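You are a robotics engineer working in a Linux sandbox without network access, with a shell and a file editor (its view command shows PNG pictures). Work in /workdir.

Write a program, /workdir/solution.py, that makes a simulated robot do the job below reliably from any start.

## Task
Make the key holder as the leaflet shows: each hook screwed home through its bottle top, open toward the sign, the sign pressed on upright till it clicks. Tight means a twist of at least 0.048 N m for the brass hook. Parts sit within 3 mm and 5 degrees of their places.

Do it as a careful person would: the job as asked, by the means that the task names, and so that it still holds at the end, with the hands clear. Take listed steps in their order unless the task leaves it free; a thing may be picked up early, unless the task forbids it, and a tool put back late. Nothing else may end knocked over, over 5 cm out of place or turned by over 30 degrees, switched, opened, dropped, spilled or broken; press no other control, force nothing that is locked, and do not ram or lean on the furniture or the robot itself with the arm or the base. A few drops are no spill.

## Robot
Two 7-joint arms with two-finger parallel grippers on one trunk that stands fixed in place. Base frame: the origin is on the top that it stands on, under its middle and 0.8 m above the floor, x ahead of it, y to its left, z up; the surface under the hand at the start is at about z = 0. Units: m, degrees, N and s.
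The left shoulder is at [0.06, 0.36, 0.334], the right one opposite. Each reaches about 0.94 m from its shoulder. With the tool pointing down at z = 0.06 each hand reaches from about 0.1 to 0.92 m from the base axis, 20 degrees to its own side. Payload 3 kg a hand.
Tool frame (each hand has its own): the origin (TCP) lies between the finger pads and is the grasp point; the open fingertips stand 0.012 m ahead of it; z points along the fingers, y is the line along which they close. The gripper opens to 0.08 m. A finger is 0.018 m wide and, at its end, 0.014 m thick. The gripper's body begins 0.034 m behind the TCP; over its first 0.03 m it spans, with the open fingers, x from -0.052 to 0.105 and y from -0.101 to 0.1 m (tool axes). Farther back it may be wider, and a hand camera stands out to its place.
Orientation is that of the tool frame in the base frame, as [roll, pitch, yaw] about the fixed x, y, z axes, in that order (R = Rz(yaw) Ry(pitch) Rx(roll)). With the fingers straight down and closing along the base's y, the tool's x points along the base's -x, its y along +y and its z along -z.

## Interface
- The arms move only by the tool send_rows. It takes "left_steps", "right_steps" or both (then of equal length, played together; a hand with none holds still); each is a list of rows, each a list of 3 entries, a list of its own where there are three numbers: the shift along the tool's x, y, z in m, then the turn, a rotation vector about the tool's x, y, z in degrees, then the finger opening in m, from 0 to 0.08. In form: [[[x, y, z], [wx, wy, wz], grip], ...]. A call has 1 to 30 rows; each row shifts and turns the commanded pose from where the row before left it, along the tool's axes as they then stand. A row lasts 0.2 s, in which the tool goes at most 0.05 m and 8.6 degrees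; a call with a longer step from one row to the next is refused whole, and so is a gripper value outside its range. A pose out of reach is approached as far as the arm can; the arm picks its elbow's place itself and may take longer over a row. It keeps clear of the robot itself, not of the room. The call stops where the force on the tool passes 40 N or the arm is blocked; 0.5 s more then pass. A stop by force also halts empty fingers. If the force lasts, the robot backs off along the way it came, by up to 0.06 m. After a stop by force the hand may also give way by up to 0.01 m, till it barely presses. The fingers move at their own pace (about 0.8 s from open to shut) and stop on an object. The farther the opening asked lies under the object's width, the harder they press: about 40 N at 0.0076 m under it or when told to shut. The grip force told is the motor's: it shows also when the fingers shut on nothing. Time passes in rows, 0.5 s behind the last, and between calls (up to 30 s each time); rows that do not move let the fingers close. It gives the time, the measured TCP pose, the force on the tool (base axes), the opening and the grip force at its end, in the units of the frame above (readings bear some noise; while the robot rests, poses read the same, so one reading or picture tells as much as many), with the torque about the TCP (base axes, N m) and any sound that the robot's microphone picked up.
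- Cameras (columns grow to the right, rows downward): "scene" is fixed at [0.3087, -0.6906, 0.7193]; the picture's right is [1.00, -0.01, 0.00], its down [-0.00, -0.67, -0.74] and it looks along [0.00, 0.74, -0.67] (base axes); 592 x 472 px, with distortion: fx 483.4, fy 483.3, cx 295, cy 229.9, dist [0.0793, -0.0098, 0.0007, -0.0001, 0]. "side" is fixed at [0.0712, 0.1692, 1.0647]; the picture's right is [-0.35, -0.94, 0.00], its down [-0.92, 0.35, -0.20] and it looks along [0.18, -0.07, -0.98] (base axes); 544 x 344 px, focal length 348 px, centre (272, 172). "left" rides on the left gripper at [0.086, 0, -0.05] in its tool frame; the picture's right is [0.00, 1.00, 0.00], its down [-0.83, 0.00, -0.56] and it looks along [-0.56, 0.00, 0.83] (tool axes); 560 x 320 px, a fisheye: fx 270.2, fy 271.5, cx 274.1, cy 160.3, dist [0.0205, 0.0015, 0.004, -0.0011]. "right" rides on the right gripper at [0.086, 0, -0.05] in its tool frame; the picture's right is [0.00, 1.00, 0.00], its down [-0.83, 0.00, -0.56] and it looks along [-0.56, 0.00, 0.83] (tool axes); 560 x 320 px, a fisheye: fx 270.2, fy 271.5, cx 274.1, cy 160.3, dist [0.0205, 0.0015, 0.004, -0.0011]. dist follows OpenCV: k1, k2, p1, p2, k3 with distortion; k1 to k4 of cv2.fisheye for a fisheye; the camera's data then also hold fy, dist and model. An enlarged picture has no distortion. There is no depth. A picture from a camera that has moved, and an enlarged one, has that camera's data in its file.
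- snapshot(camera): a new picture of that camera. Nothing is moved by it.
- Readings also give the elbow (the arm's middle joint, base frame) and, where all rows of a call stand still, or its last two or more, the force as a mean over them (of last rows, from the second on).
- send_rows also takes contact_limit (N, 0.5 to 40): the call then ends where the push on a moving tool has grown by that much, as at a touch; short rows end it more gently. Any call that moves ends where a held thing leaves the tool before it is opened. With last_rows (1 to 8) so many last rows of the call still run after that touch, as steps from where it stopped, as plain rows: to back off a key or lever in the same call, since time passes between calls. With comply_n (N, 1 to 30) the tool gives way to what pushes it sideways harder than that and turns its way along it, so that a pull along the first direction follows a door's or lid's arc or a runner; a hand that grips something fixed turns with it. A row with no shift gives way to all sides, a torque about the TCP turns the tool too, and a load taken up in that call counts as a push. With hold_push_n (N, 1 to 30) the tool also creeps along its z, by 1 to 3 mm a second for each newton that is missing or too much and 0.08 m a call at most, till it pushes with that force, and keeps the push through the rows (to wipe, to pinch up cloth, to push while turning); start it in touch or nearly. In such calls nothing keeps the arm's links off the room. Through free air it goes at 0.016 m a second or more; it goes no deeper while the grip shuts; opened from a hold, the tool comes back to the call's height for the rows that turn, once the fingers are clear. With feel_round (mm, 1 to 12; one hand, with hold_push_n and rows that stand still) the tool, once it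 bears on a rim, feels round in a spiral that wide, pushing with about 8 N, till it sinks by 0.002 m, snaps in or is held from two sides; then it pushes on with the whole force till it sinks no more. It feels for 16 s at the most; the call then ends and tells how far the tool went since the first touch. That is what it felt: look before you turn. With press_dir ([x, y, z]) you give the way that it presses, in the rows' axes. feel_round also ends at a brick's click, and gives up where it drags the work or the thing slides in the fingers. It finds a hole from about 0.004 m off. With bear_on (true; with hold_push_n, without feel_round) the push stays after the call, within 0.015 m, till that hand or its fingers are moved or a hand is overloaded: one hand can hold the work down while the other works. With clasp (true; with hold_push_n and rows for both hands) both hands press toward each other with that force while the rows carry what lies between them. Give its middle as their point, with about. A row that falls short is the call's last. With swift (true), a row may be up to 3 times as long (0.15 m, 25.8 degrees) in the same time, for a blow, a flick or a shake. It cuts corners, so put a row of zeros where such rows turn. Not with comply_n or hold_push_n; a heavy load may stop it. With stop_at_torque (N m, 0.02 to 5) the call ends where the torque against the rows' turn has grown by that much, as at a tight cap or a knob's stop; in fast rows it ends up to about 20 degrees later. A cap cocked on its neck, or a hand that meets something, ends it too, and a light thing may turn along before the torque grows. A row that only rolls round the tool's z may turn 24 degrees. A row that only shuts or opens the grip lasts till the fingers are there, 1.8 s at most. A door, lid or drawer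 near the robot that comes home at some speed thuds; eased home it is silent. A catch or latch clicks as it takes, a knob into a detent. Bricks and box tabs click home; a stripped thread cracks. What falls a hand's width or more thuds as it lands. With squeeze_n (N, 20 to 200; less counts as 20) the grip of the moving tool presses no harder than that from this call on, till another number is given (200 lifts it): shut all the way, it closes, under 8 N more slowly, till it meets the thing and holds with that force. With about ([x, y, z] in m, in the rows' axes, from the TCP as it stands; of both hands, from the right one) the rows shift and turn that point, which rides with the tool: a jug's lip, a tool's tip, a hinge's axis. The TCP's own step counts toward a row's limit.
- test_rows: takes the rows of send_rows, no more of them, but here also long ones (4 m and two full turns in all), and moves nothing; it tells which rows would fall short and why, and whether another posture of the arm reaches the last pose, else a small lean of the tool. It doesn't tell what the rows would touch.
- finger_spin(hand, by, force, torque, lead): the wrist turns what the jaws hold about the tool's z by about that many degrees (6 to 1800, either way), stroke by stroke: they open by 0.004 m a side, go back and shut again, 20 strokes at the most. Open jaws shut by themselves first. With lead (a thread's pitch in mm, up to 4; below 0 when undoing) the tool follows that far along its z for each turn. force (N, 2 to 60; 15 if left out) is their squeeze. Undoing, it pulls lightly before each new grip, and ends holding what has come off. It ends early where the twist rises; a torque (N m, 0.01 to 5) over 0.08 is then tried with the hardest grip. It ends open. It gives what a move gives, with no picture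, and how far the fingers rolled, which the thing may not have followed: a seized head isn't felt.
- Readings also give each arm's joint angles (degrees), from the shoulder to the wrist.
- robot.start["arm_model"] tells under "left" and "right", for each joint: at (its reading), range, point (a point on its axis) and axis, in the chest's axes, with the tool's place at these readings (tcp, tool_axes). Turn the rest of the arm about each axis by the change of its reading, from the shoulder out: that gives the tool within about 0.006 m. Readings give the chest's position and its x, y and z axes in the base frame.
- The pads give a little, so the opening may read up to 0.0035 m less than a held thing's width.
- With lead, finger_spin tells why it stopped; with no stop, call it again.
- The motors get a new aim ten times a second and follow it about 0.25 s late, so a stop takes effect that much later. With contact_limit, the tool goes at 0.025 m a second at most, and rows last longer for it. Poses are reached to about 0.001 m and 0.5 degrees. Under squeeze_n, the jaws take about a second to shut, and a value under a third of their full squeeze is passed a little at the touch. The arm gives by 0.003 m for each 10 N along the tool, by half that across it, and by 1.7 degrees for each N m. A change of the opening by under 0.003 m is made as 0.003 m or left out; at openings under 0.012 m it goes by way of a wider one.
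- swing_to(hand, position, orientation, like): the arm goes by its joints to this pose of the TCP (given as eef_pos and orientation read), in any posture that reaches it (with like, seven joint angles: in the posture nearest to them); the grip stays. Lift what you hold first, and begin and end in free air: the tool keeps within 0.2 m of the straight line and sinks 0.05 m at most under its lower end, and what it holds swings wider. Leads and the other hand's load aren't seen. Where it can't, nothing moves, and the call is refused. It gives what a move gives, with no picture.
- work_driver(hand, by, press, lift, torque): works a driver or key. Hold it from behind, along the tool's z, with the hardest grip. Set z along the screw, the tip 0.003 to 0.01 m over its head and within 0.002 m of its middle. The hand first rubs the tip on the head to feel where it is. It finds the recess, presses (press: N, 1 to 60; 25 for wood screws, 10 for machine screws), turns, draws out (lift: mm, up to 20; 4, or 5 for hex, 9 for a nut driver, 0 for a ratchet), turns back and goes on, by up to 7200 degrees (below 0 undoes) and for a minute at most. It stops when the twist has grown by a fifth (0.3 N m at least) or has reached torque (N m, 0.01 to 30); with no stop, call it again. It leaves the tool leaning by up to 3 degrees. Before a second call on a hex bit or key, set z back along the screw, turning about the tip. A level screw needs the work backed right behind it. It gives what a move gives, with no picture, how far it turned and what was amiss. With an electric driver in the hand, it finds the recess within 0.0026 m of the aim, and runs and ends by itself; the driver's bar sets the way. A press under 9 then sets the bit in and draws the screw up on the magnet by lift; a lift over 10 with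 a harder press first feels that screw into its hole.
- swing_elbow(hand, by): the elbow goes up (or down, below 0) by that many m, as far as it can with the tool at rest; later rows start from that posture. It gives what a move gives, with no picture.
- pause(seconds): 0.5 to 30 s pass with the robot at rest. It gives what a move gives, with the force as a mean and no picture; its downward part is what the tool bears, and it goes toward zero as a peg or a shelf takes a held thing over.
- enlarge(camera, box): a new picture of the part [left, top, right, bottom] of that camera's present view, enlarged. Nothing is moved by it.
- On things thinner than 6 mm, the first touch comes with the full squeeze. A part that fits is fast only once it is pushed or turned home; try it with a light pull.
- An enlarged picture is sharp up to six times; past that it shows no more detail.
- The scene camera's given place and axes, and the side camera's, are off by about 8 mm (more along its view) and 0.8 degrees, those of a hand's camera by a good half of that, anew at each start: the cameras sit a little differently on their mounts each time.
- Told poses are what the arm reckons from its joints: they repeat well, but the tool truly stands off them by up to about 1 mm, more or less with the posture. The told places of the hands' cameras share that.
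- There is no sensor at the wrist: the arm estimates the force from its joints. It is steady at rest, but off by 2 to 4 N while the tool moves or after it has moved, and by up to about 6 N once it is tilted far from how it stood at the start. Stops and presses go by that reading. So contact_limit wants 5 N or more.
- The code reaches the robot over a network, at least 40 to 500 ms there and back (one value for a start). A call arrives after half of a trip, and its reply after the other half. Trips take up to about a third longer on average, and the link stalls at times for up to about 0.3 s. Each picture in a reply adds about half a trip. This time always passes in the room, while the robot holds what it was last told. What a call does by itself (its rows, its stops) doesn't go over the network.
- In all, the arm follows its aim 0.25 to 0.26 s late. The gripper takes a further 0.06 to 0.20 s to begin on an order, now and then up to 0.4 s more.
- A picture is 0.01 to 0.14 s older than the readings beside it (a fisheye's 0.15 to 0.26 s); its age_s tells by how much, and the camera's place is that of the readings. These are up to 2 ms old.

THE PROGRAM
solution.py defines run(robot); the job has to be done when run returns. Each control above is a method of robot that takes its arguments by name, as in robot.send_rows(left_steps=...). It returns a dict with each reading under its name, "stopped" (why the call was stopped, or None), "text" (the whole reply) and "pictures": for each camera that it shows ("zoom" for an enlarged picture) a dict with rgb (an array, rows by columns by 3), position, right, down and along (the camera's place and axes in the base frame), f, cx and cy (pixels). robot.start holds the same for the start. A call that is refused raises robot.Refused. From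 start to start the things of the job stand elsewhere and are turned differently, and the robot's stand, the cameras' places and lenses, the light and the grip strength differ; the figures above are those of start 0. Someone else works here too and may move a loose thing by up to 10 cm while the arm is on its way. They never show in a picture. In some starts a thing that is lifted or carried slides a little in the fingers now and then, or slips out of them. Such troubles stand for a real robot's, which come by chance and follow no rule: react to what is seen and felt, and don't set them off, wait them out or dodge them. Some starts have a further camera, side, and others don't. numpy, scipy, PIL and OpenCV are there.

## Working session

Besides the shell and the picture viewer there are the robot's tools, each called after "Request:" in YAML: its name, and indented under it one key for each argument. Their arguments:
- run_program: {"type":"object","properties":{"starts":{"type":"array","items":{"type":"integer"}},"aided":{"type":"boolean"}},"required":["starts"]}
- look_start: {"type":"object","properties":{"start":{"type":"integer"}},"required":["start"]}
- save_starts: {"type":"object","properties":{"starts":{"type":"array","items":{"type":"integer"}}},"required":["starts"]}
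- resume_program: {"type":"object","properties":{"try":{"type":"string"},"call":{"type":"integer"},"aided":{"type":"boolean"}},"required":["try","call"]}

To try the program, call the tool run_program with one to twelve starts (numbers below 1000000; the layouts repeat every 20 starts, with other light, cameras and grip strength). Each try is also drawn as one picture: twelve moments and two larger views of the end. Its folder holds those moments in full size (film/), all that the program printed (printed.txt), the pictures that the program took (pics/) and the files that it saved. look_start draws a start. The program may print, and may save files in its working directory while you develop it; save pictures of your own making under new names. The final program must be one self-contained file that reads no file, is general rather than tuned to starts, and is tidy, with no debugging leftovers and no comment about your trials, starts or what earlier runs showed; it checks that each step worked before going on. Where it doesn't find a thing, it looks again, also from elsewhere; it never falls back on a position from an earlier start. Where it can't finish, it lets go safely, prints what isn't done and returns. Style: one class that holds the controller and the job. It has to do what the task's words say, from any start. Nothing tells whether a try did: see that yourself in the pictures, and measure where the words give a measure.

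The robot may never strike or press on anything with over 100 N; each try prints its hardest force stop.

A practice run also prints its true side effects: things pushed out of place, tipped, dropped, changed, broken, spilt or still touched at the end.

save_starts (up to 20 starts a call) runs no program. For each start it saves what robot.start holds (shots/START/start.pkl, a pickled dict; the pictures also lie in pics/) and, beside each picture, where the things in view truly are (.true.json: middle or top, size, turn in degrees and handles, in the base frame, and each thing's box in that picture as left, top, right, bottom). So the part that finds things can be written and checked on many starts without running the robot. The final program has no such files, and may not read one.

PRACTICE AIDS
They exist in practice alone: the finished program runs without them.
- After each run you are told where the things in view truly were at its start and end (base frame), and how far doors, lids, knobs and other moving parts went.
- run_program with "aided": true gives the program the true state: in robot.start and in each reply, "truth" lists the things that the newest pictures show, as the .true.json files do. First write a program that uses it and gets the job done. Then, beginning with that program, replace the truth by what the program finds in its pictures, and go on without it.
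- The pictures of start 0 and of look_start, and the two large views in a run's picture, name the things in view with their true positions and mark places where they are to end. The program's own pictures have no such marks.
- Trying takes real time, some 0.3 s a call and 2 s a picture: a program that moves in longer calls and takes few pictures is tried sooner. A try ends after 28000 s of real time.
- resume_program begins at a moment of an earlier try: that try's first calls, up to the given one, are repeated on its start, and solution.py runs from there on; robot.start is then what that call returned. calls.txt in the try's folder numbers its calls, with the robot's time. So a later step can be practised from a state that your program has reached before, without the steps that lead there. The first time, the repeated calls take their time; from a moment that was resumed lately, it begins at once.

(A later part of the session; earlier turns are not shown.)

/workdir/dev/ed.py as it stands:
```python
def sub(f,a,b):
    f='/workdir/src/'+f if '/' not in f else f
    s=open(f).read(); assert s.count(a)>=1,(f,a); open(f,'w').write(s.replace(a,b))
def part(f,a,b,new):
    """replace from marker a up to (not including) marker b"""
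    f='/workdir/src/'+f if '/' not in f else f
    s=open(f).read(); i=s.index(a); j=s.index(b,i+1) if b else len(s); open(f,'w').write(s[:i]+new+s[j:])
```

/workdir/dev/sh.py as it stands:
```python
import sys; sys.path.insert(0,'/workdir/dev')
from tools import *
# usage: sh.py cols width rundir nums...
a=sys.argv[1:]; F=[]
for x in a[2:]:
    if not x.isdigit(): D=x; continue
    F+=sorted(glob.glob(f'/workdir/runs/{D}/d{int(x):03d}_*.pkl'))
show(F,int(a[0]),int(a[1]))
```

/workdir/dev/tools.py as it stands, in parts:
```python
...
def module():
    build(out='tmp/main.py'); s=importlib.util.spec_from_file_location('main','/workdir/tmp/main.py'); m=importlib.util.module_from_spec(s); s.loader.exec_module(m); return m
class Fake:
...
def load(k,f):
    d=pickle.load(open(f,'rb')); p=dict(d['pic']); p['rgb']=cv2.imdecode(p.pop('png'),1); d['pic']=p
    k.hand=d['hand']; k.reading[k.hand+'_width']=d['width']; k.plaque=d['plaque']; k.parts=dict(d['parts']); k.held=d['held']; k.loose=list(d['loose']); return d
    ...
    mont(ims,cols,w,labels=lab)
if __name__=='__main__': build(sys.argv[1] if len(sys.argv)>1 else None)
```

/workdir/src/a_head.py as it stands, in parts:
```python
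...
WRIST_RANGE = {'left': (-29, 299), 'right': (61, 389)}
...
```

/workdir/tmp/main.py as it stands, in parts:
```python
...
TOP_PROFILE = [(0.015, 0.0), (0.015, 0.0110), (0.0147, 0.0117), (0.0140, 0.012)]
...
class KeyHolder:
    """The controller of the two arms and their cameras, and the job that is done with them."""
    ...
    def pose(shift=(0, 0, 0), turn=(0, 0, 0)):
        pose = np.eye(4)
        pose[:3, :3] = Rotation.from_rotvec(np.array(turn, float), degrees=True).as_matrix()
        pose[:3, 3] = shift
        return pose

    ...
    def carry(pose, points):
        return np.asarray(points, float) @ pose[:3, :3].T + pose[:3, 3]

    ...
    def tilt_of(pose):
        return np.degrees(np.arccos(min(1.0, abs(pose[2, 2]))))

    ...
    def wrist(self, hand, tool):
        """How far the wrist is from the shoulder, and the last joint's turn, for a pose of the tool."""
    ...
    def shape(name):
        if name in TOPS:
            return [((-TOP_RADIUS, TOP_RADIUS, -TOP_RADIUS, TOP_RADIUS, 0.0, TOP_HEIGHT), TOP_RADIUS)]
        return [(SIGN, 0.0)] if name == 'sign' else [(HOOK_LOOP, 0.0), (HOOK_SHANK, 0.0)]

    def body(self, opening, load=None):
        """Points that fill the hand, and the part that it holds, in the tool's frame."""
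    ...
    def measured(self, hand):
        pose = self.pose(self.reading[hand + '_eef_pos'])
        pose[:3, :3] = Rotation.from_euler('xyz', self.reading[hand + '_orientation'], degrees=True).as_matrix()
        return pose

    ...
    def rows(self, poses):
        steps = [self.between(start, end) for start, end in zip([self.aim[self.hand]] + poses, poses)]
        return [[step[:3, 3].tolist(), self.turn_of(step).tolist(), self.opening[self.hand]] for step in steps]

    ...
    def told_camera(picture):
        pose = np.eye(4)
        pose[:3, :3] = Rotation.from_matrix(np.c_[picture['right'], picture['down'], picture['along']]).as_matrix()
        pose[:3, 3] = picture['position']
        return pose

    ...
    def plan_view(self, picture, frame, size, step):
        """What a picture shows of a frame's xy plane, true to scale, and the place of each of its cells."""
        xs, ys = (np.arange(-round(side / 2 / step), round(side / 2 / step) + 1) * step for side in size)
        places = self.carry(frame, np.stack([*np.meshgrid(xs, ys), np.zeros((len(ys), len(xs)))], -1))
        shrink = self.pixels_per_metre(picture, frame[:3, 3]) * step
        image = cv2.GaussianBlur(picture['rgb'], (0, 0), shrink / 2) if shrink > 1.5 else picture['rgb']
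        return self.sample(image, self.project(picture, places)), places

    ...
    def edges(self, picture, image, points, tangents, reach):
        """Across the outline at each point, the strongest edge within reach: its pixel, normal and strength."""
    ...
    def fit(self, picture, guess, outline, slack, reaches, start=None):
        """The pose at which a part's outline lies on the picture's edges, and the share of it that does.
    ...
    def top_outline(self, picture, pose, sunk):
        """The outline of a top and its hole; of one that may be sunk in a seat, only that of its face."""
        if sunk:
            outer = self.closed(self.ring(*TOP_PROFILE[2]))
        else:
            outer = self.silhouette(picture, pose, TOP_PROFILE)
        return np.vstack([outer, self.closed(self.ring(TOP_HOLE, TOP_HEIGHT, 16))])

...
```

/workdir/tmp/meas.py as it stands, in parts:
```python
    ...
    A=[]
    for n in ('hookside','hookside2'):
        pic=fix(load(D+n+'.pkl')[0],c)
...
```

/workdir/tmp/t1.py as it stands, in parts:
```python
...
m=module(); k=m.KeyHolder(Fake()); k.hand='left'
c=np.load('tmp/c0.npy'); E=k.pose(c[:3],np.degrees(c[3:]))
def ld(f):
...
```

View /workdir/tmp/a.png

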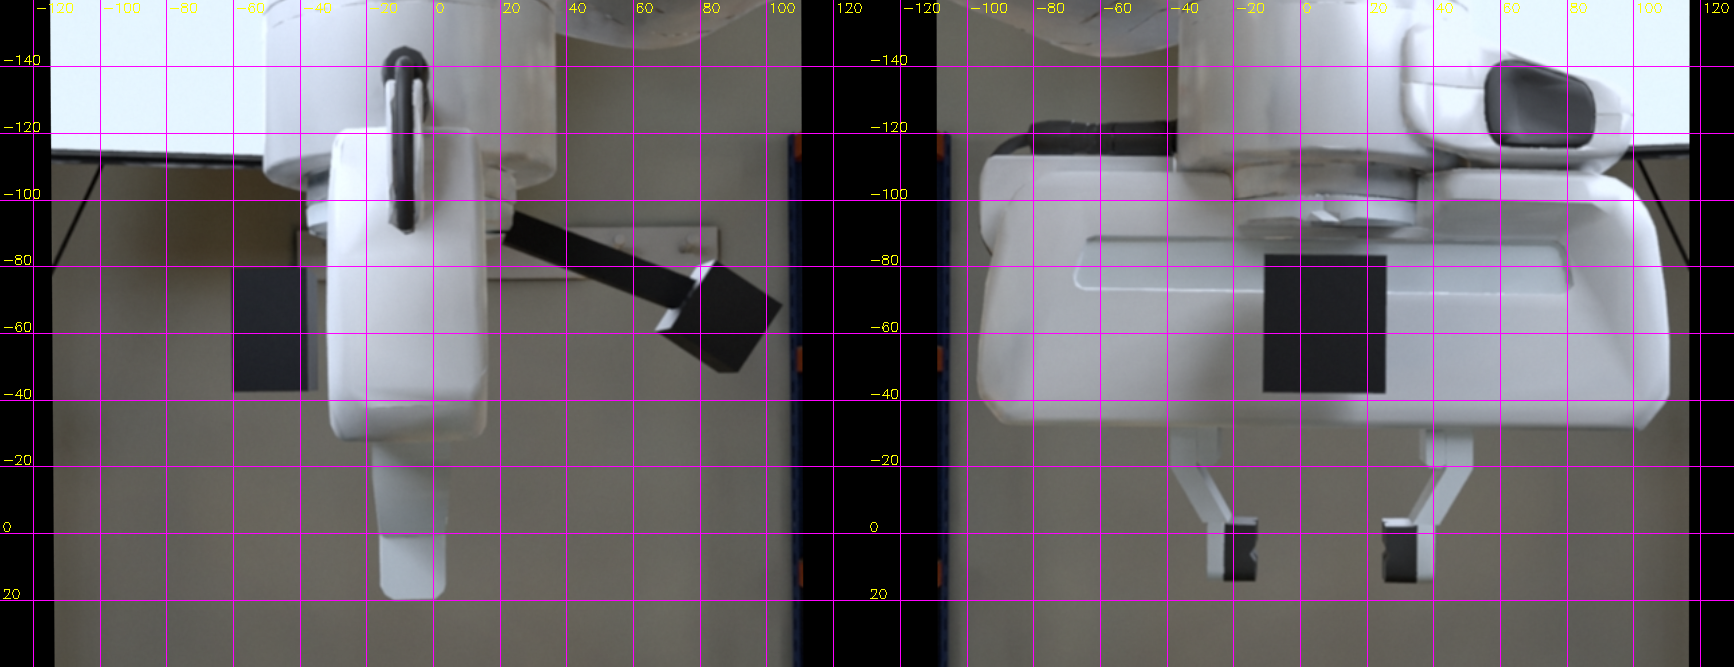

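```bash
cd /workdir && python3 - <<'P'
import sys; sys.path.insert(0,'dev')
from ed import *
part('a_head.py','HAND = [','FOREARM =','''HAND = [(-0.021, 0.021, -0.102, 0.102, -0.06, -0.034), (-0.032, 0.032, -0.102, 0.102, -0.11, -0.06),
        (-0.052, -0.026, -0.016, 0.016, -0.081, -0.046), (0.068, 0.095, -0.022, 0.022, -0.085, -0.049),
        (0.032, 0.106, -0.022, 0.022, -0.095, -0.06)]
''')
P
cat > tmp/t4.py <<'P'
import sys; sys.path.insert(0,'dev')
from tools import *
m=module(); k=m.KeyHolder(Fake()); R=[]
for f in glob.glob('runs/018_start*/res.pkl'): R+=pickle.load(open(f,'rb'))
pts=k.body(0.038); rows=[]
for hand,case,lean,h,c,t,T in R:
    P=k.carry(T,pts); d=np.hypot(P[:,0]-0.06,P[:,1]-0.36).min()
    fl=T[:3,3]-0.207*T[:3,2]; o=fl-k.shoulder[hand]; az=np.degrees(np.arctan2(o[1],o[0]))
    span,turn=k.wrist(hand,T); lo,hi=m.WRIST_RANGE[hand]
    dfl=np.hypot(fl[0]-0.06,fl[1]-0.36)
    rows.append((hand=='right',c in '#+',c in 'pg',d,az,span,min(turn-lo,hi-turn),dfl,k.tilt_of(T)))
A=np.array(rows,float)
def hist(sel,col,edges,name):
    print(name)
    for a,b in zip(edges,edges[1:]):
        s=sel&(A[:,col]>=a)&(A[:,col]<b)
        if s.sum(): print('   %.3f-%.3f n=%d ok=%d other=%d'%(a,b,s.sum(),A[s,1].sum(),A[s,2].sum()))
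r=A[:,0]==1
hist(r&(A[:,6]>5)&(A[:,5]<0.70),3,np.arange(0,0.2,0.01),'right d')
hist(r&(A[:,6]>5)&(A[:,5]<0.70)&(A[:,3]>0.11),4,np.arange(50,95,3),'right az')
hist(r&(A[:,3]>0.11),5,np.arange(0.6,0.76,0.01),'right span')
hist(r&(A[:,3]>0.11)&(A[:,5]<0.70),6,np.arange(-20,50,10),'right turn')
hist(~r&(A[:,6]>5),3,np.arange(0,0.2,0.01),'left d')
hist(~r&(A[:,3]>0.11),5,np.arange(0.06,0.36,0.02),'left span')
hist(~r&(A[:,3]>0.11)&(A[:,5]>0.22),6,np.arange(-20,50,10),'left turn')
P
python3 tmp/t4.py
```

```text
right d
   0.000-0.010 n=40 ok=0 other=0
   0.010-0.020 n=44 ok=0 other=0
   0.020-0.030 n=19 ok=0 other=0
   0.030-0.040 n=50 ok=0 other=0
   0.040-0.050 n=45 ok=0 other=0
   0.050-0.060 n=34 ok=0 other=0
   0.060-0.070 n=42 ok=0 other=0
   0.070-0.080 n=30 ok=0 other=0
   0.080-0.090 n=31 ok=1 other=1
   0.090-0.100 n=22 ok=16 other=1
   0.100-0.110 n=20 ok=20 other=0
   0.110-0.120 n=7 ok=7 other=0
   0.120-0.130 n=10 ok=10 other=0
   0.130-0.140 n=5 ok=5 other=0
right az
   62.000-65.000 n=2 ok=2 other=0
   65.000-68.000 n=6 ok=6 other=0
   68.000-71.000 n=2 ok=2 other=0
   71.000-74.000 n=6 ok=6 other=0
   74.000-77.000 n=3 ok=3 other=0
   77.000-80.000 n=3 ok=3 other=0
right span
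   0.600-0.610 n=1 ok=1 other=0
   0.610-0.620 n=1 ok=1 other=0
   0.650-0.660 n=1 ok=1 other=0
   0.670-0.680 n=1 ok=0 other=1
   0.710-0.720 n=2 ok=1 other=1
   0.750-0.760 n=2 ok=0 other=0
right turn
   -20.000--10.000 n=2 ok=2 other=0
   -10.000-0.000 n=3 ok=2 other=1
   10.000-20.000 n=2 ok=2 other=0
   20.000-30.000 n=2 ok=2 other=0
   30.000-40.000 n=3 ok=3 other=0
left d
   0.000-0.010 n=42 ok=0 other=0
   0.010-0.020 n=52 ok=0 other=0
   0.020-0.030 n=27 ok=0 other=0
   0.030-0.040 n=72 ok=0 other=0
   0.040-0.050 n=59 ok=0 other=0
   0.050-0.060 n=38 ok=0 other=0
   0.060-0.070 n=42 ok=0 other=0
   0.070-0.080 n=39 ok=0 other=0
   0.080-0.090 n=34 ok=0 other=4
   0.090-0.100 n=29 ok=6 other=11
   0.100-0.110 n=31 ok=15 other=16
   0.110-0.120 n=18 ok=12 other=6
   0.120-0.130 n=14 ok=9 other=5
   0.130-0.140 n=5 ok=5 other=0
left span
   0.140-0.160 n=6 ok=0 other=6
   0.160-0.180 n=4 ok=0 other=4
   0.180-0.200 n=10 ok=8 other=2
   0.200-0.220 n=6 ok=6 other=0
   0.220-0.240 n=1 ok=1 other=0
   0.240-0.260 n=6 ok=6 other=0
   0.260-0.280 n=5 ok=5 other=0
left turn
```

```bash
cd /workdir && cat > tmp/t5.py <<'P'
import sys; sys.path.insert(0,'dev')
from tools import *
m=module(); k=m.KeyHolder(Fake())
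# radial edge profile of flat tops with known height
ims=[]
for n in (5,9,51,53,57):
    f=glob.glob('runs/016_start0/d%03d_top.pkl'%n)[0]; d=load(k,f); p=d['pic']; r=d['res']
    if r is None: print(n,None); continue
    t=[t for t in d['truth'] if d['colour'] in t['name'] and 'drilled' in t['name']][0]
    zb=t['centre'][2]-0.006
    eye=p['eye'][:3,3]; face=k.carry(r,(0,0,0.012)); face=eye+(face-eye)*(zb+0.012-eye[2])/(face[2]-eye[2])
    print(n,d['colour'],t['centre'],t['tilt'],t.get('size'),'fit',np.round(k.carry(r,(0,0,0.006))*1e3,1),'face',np.round(face*1e3,1),'dist',np.linalg.norm(face-eye).round(3))
    h=np.degrees(np.arctan2(*(eye-face)[1::-1]))
    v,c=k.plan_view(p,k.pose(face,(0,0,h-90)),(0.05,0.05),0.0001); v=v[:,:,::-1].copy()
    for R,col in ((14,(0,255,0)),(15,(255,0,255)),(2.5,(0,255,255))):
        for a in np.arange(0,360,6): cv2.circle(v,(int(round(250+R*10*np.cos(np.radians(a)))),int(round(250+R*10*np.sin(np.radians(a))))),1,col,-1)
    ims.append(v)
cv2.imwrite('tmp/a.png',np.hstack(ims[:4]))
P
python3 tmp/t5.py
```

```text
5 red [0.417, 0.331, 0.015] 0 [0.03, 0.03, 0.012] fit [415.2 330.7  13. ] face [416.6 330.2  21. ] dist 0.144
9 red [0.273, 0.159, 0.029] 0 [0.03, 0.03, 0.012] fit [272.4 158.9  28.1] face [272.9 158.7  35. ] dist 0.14
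51 orange [0.323, 0.11, 0.033] 0 [0.03, 0.03, 0.012] fit [324.3 112.3  31.3] face [323.4 111.4  39. ] dist 0.142
53 orange [0.323, 0.11, 0.033] 0 [0.03, 0.03, 0.012] fit [325.  111.7  31.2] face [323.8 111.4  39. ] dist 0.141
57 orange [0.273, 0.085, 0.029] 0 [0.03, 0.03, 0.012] fit [273.8  86.1  28.1] face [273.2  86.   35. ] dist 0.14
```

View /workdir/tmp/a.png

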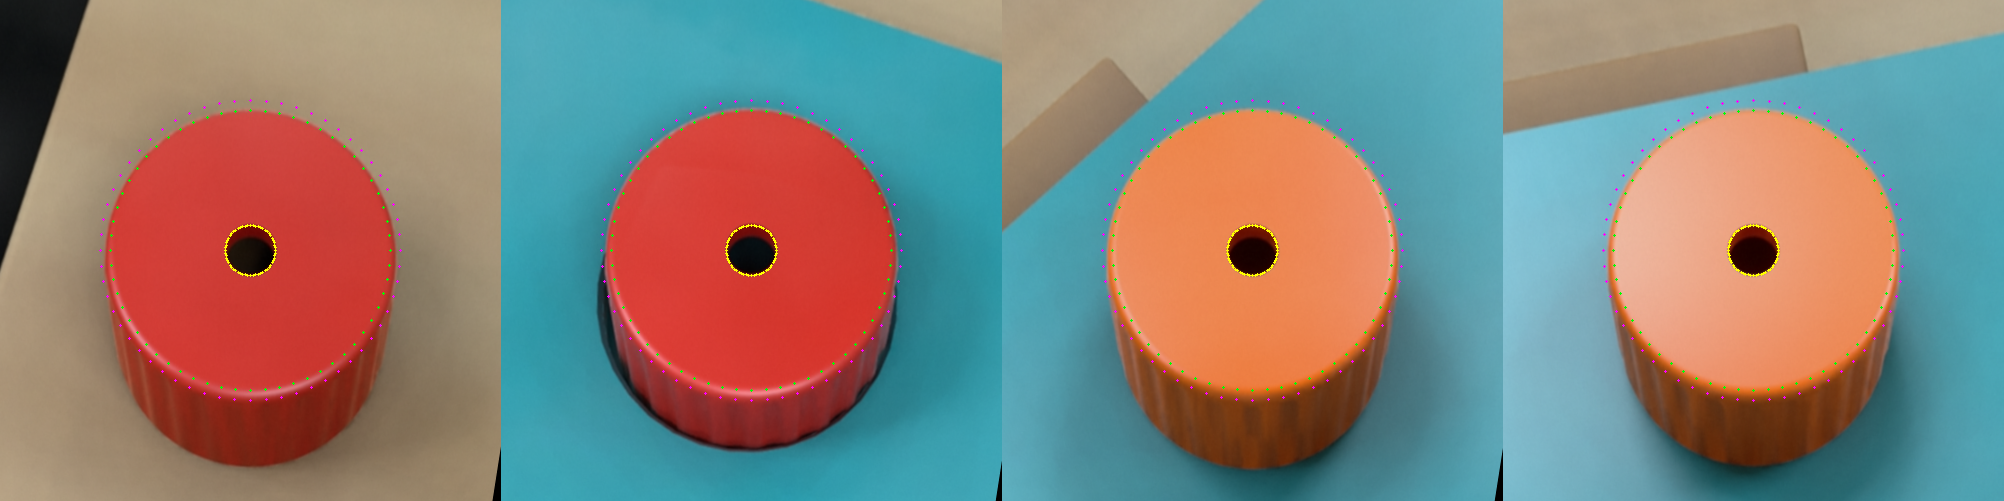

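```bash
cd /workdir && cat > tmp/t5.py <<'P'
import sys; sys.path.insert(0,'dev')
from tools import *
from scipy.optimize import least_squares
m=module(); k=m.KeyHolder(Fake()); D=[]
for f in sorted(glob.glob('runs/016_start0/d*_top.pkl')):
    d=load(k,f)
    if d['res'] is None or d['held']: continue
    t=[t for t in d['truth'] if d['colour'] in t['name'] and 'drilled' in t['name']][0]
    if t['tilt']==0: D.append((f,t))
print([f[-11:-8] for f,t in D])
def score(prof,show=False):
    m.TOP_PROFILE[:]=prof; E=[]
    for f,t in D:
        d=load(k,f); p=d['pic']; r=d['res']; sunk=d['args'][4]
        pose,share=k.fit(p,r,lambda q:k.top_outline(p,q,sunk),(20,20,20,30,30,0.01),(0.6,0.45,0.4))
        E.append((sunk,(k.carry(pose,(0,0,0.006))[2]-t['centre'][2])*1e3,k.tilt_of(pose),share))
    E=np.array(E); return np.round(E.T,2)
for prof in ([(15,0),(15,11),(14.7,11.7),(14,12)],[(15,0),(14.7,11),(14.4,11.7),(13.7,12)],[(14.8,0),(14.7,11),(14.4,11.7),(13.7,12)],[(14.9,0),(14.6,11),(14.5,11.5),(13.6,12)],[(14.7,0),(14.7,11),(14.55,11.6),(13.7,12)]):
    print(prof); print(score([(a*1e-3,b*1e-3) for a,b in prof]))
P
python3 tmp/t5.py; python3 dev/sh.py 3 560 016_start0 1 48 63 >/dev/null; python3 - <<'P'
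import sys; sys.path.insert(0,'/workdir/dev')
from tools import *
m=module(); k=m.KeyHolder(Fake()); d=load(k,'/workdir/runs/016_start0/d001_leaflet.pkl'); p=d['pic']
view, cells = k.plan_view(p, k.plaque @ k.pose((0.37, 0.1, 0)), (0.36, 0.9), 0.003)
a=cv2.imread('/workdir/tmp/a.png'); v=cv2.resize(view[:,:,::-1],None,fx=1.86,fy=1.86)[:560]
o=np.zeros((560,a.shape[1]+v.shape[1],3),np.uint8); o[:,:a.shape[1]]=a[:560]; o[:v.shape[0],a.shape[1]:]=v; cv2.imwrite('/workdir/tmp/a.png',o)
P
```

```text
['005', '009', '051', '053', '057', '059', '061', '063']
[(15, 0), (15, 11), (14.7, 11.7), (14, 12)]
[[ 0.    1.    0.    0.    1.    0.    0.    0.  ]
 [-2.   -0.92 -1.71 -1.75 -0.89 -1.4  -2.08 -0.61]
 [ 0.6   1.14  0.54  0.43  1.39  0.63  0.47  0.27]
 [ 0.99  0.89  0.97  0.97  0.92  0.97  1.    1.  ]]
[(15, 0), (14.7, 11), (14.4, 11.7), (13.7, 12)]
[[ 0.    1.    0.    0.    1.    0.    0.    0.  ]
 [-0.84  1.3  -0.59 -0.67  1.34 -0.32  0.74  0.18]
 [ 0.33  1.59  0.06  0.31  1.45  0.42  0.36  0.22]
 [ 1.    0.78  0.97  0.99  0.91  0.92  1.    0.92]]
[(14.8, 0), (14.7, 11), (14.4, 11.7), (13.7, 12)]
[[ 0.    1.    0.    0.    1.    0.    0.    0.  ]
 [-0.21  1.3   0.04 -0.01  1.34  0.29  0.74  0.63]
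 [ 0.56  1.59  0.37  0.16  1.45  0.53  0.36  0.28]
 [ 1.    0.78  0.99  0.97  0.91  0.96  1.    0.96]]
[(14.9, 0), (14.6, 11), (14.5, 11.5), (13.6, 12)]
[[ 0.    1.    0.    0.    1.    0.    0.    0.  ]
 [-0.33  0.87 -0.15 -0.15  0.84  0.11  1.68  0.47]
 [ 0.35  0.87  0.09  0.2   0.89  0.34  0.29  0.27]
 [ 0.99  0.88  0.96  0.97  0.89  0.91  1.    0.91]]
[(14.7, 0), (14.7, 11), (14.55, 11.6), (13.7, 12)]
[[ 0.    1.    0.    0.    1.    0.    0.    0.  ]
 [-0.12  0.32  0.17  0.14  0.34  0.39  0.74  0.71]
 [ 0.84  1.03  0.73  0.64  1.2   0.68  0.36  0.27]
 [ 0.99  0.89  0.99  0.97  0.92  0.94  1.    0.94]]
```

View /workdir/tmp/a.png

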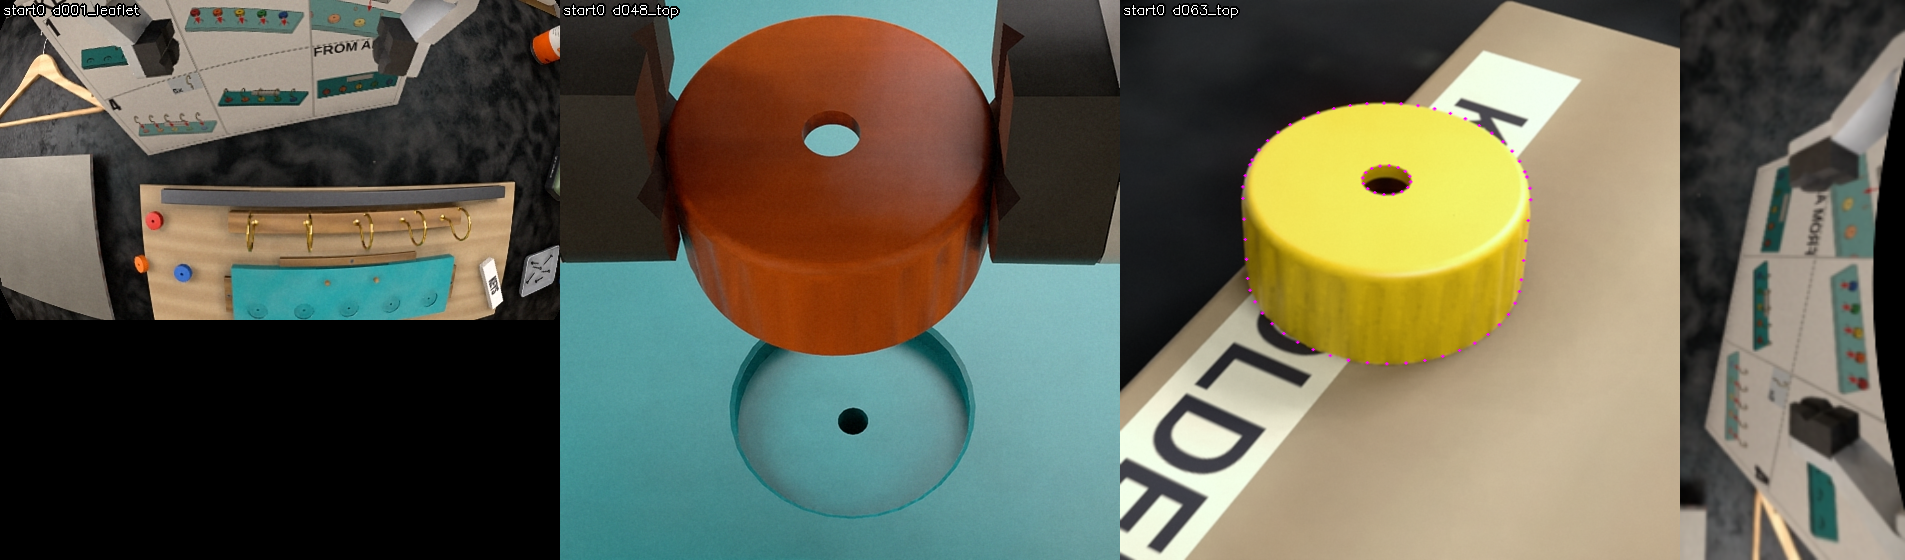

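```bash
cd /workdir && cat > tmp/t6.py <<'P'
import sys; sys.path.insert(0,'dev')
from tools import *
m=module(); k=m.KeyHolder(Fake()); k.hand='left'
c=np.load('tmp/c0.npy'); E=k.pose(c[:3],np.degrees(c[3:]))
def ld(f,E=E,hand='left'):
    d=pickle.load(open(f,'rb')); k.reading.update(d['last']); p=d['pic']; return {**p,'eye':k.told_camera(p)@E,'tool':k.measured(hand)}
def grid(p,fr,size,step,g):
    v,c=k.plan_view(p,fr,size,step); v=v[::-1,:,::-1].copy(); H,W=v.shape[:2]
    for a in np.arange(-0.1,0.1,g):
        x=int(round(a/step+W//2)); y=int(round(-a/step+H//2))
        if 0<=x<W: v[::4,x]=(255,0,255); cv2.putText(v,'%d'%round(a*1e3),(x+2,12),0,0.4,(0,0,0),1)
        if 0<=y<H: v[y,::4]=(255,0,255); cv2.putText(v,'%d'%round((a+fr[2,3])*1e3),(2,y-2),0,0.4,(0,0,0),1)
    return v
if __name__=='__main__':
    ims=[]
    for f in ('hookside','hookside2'):
        p=ld(f'runs/004_start0/{f}.pkl'); ims.append(grid(p,k.pose((0.425,0.16,0.07),(90,0,0)),(0.06,0.09),0.0001,0.005))
    p=ld('runs/006_start0/over.pkl'); T=p['tool']; print(T[:3,3])
    ims.append(grid(p,k.pose((T[0,3],T[1,3]-0.001,0.06),(0,0,90))@k.pose(turn=(90,0,0)),(0.02,0.036),0.00004,0.002))
    p=ld('runs/006_start0/side.pkl',np.eye(4),'right')
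    ims.append(grid(p,k.pose((T[0,3],T[1,3],0.065),(90,0,0)),(0.03,0.045),0.00005,0.002))
    cv2.imwrite('tmp/a.png',np.hstack(ims))
P
python3 tmp/t6.py
```

```text
[ 0.2738 -0.1399  0.1439]
```

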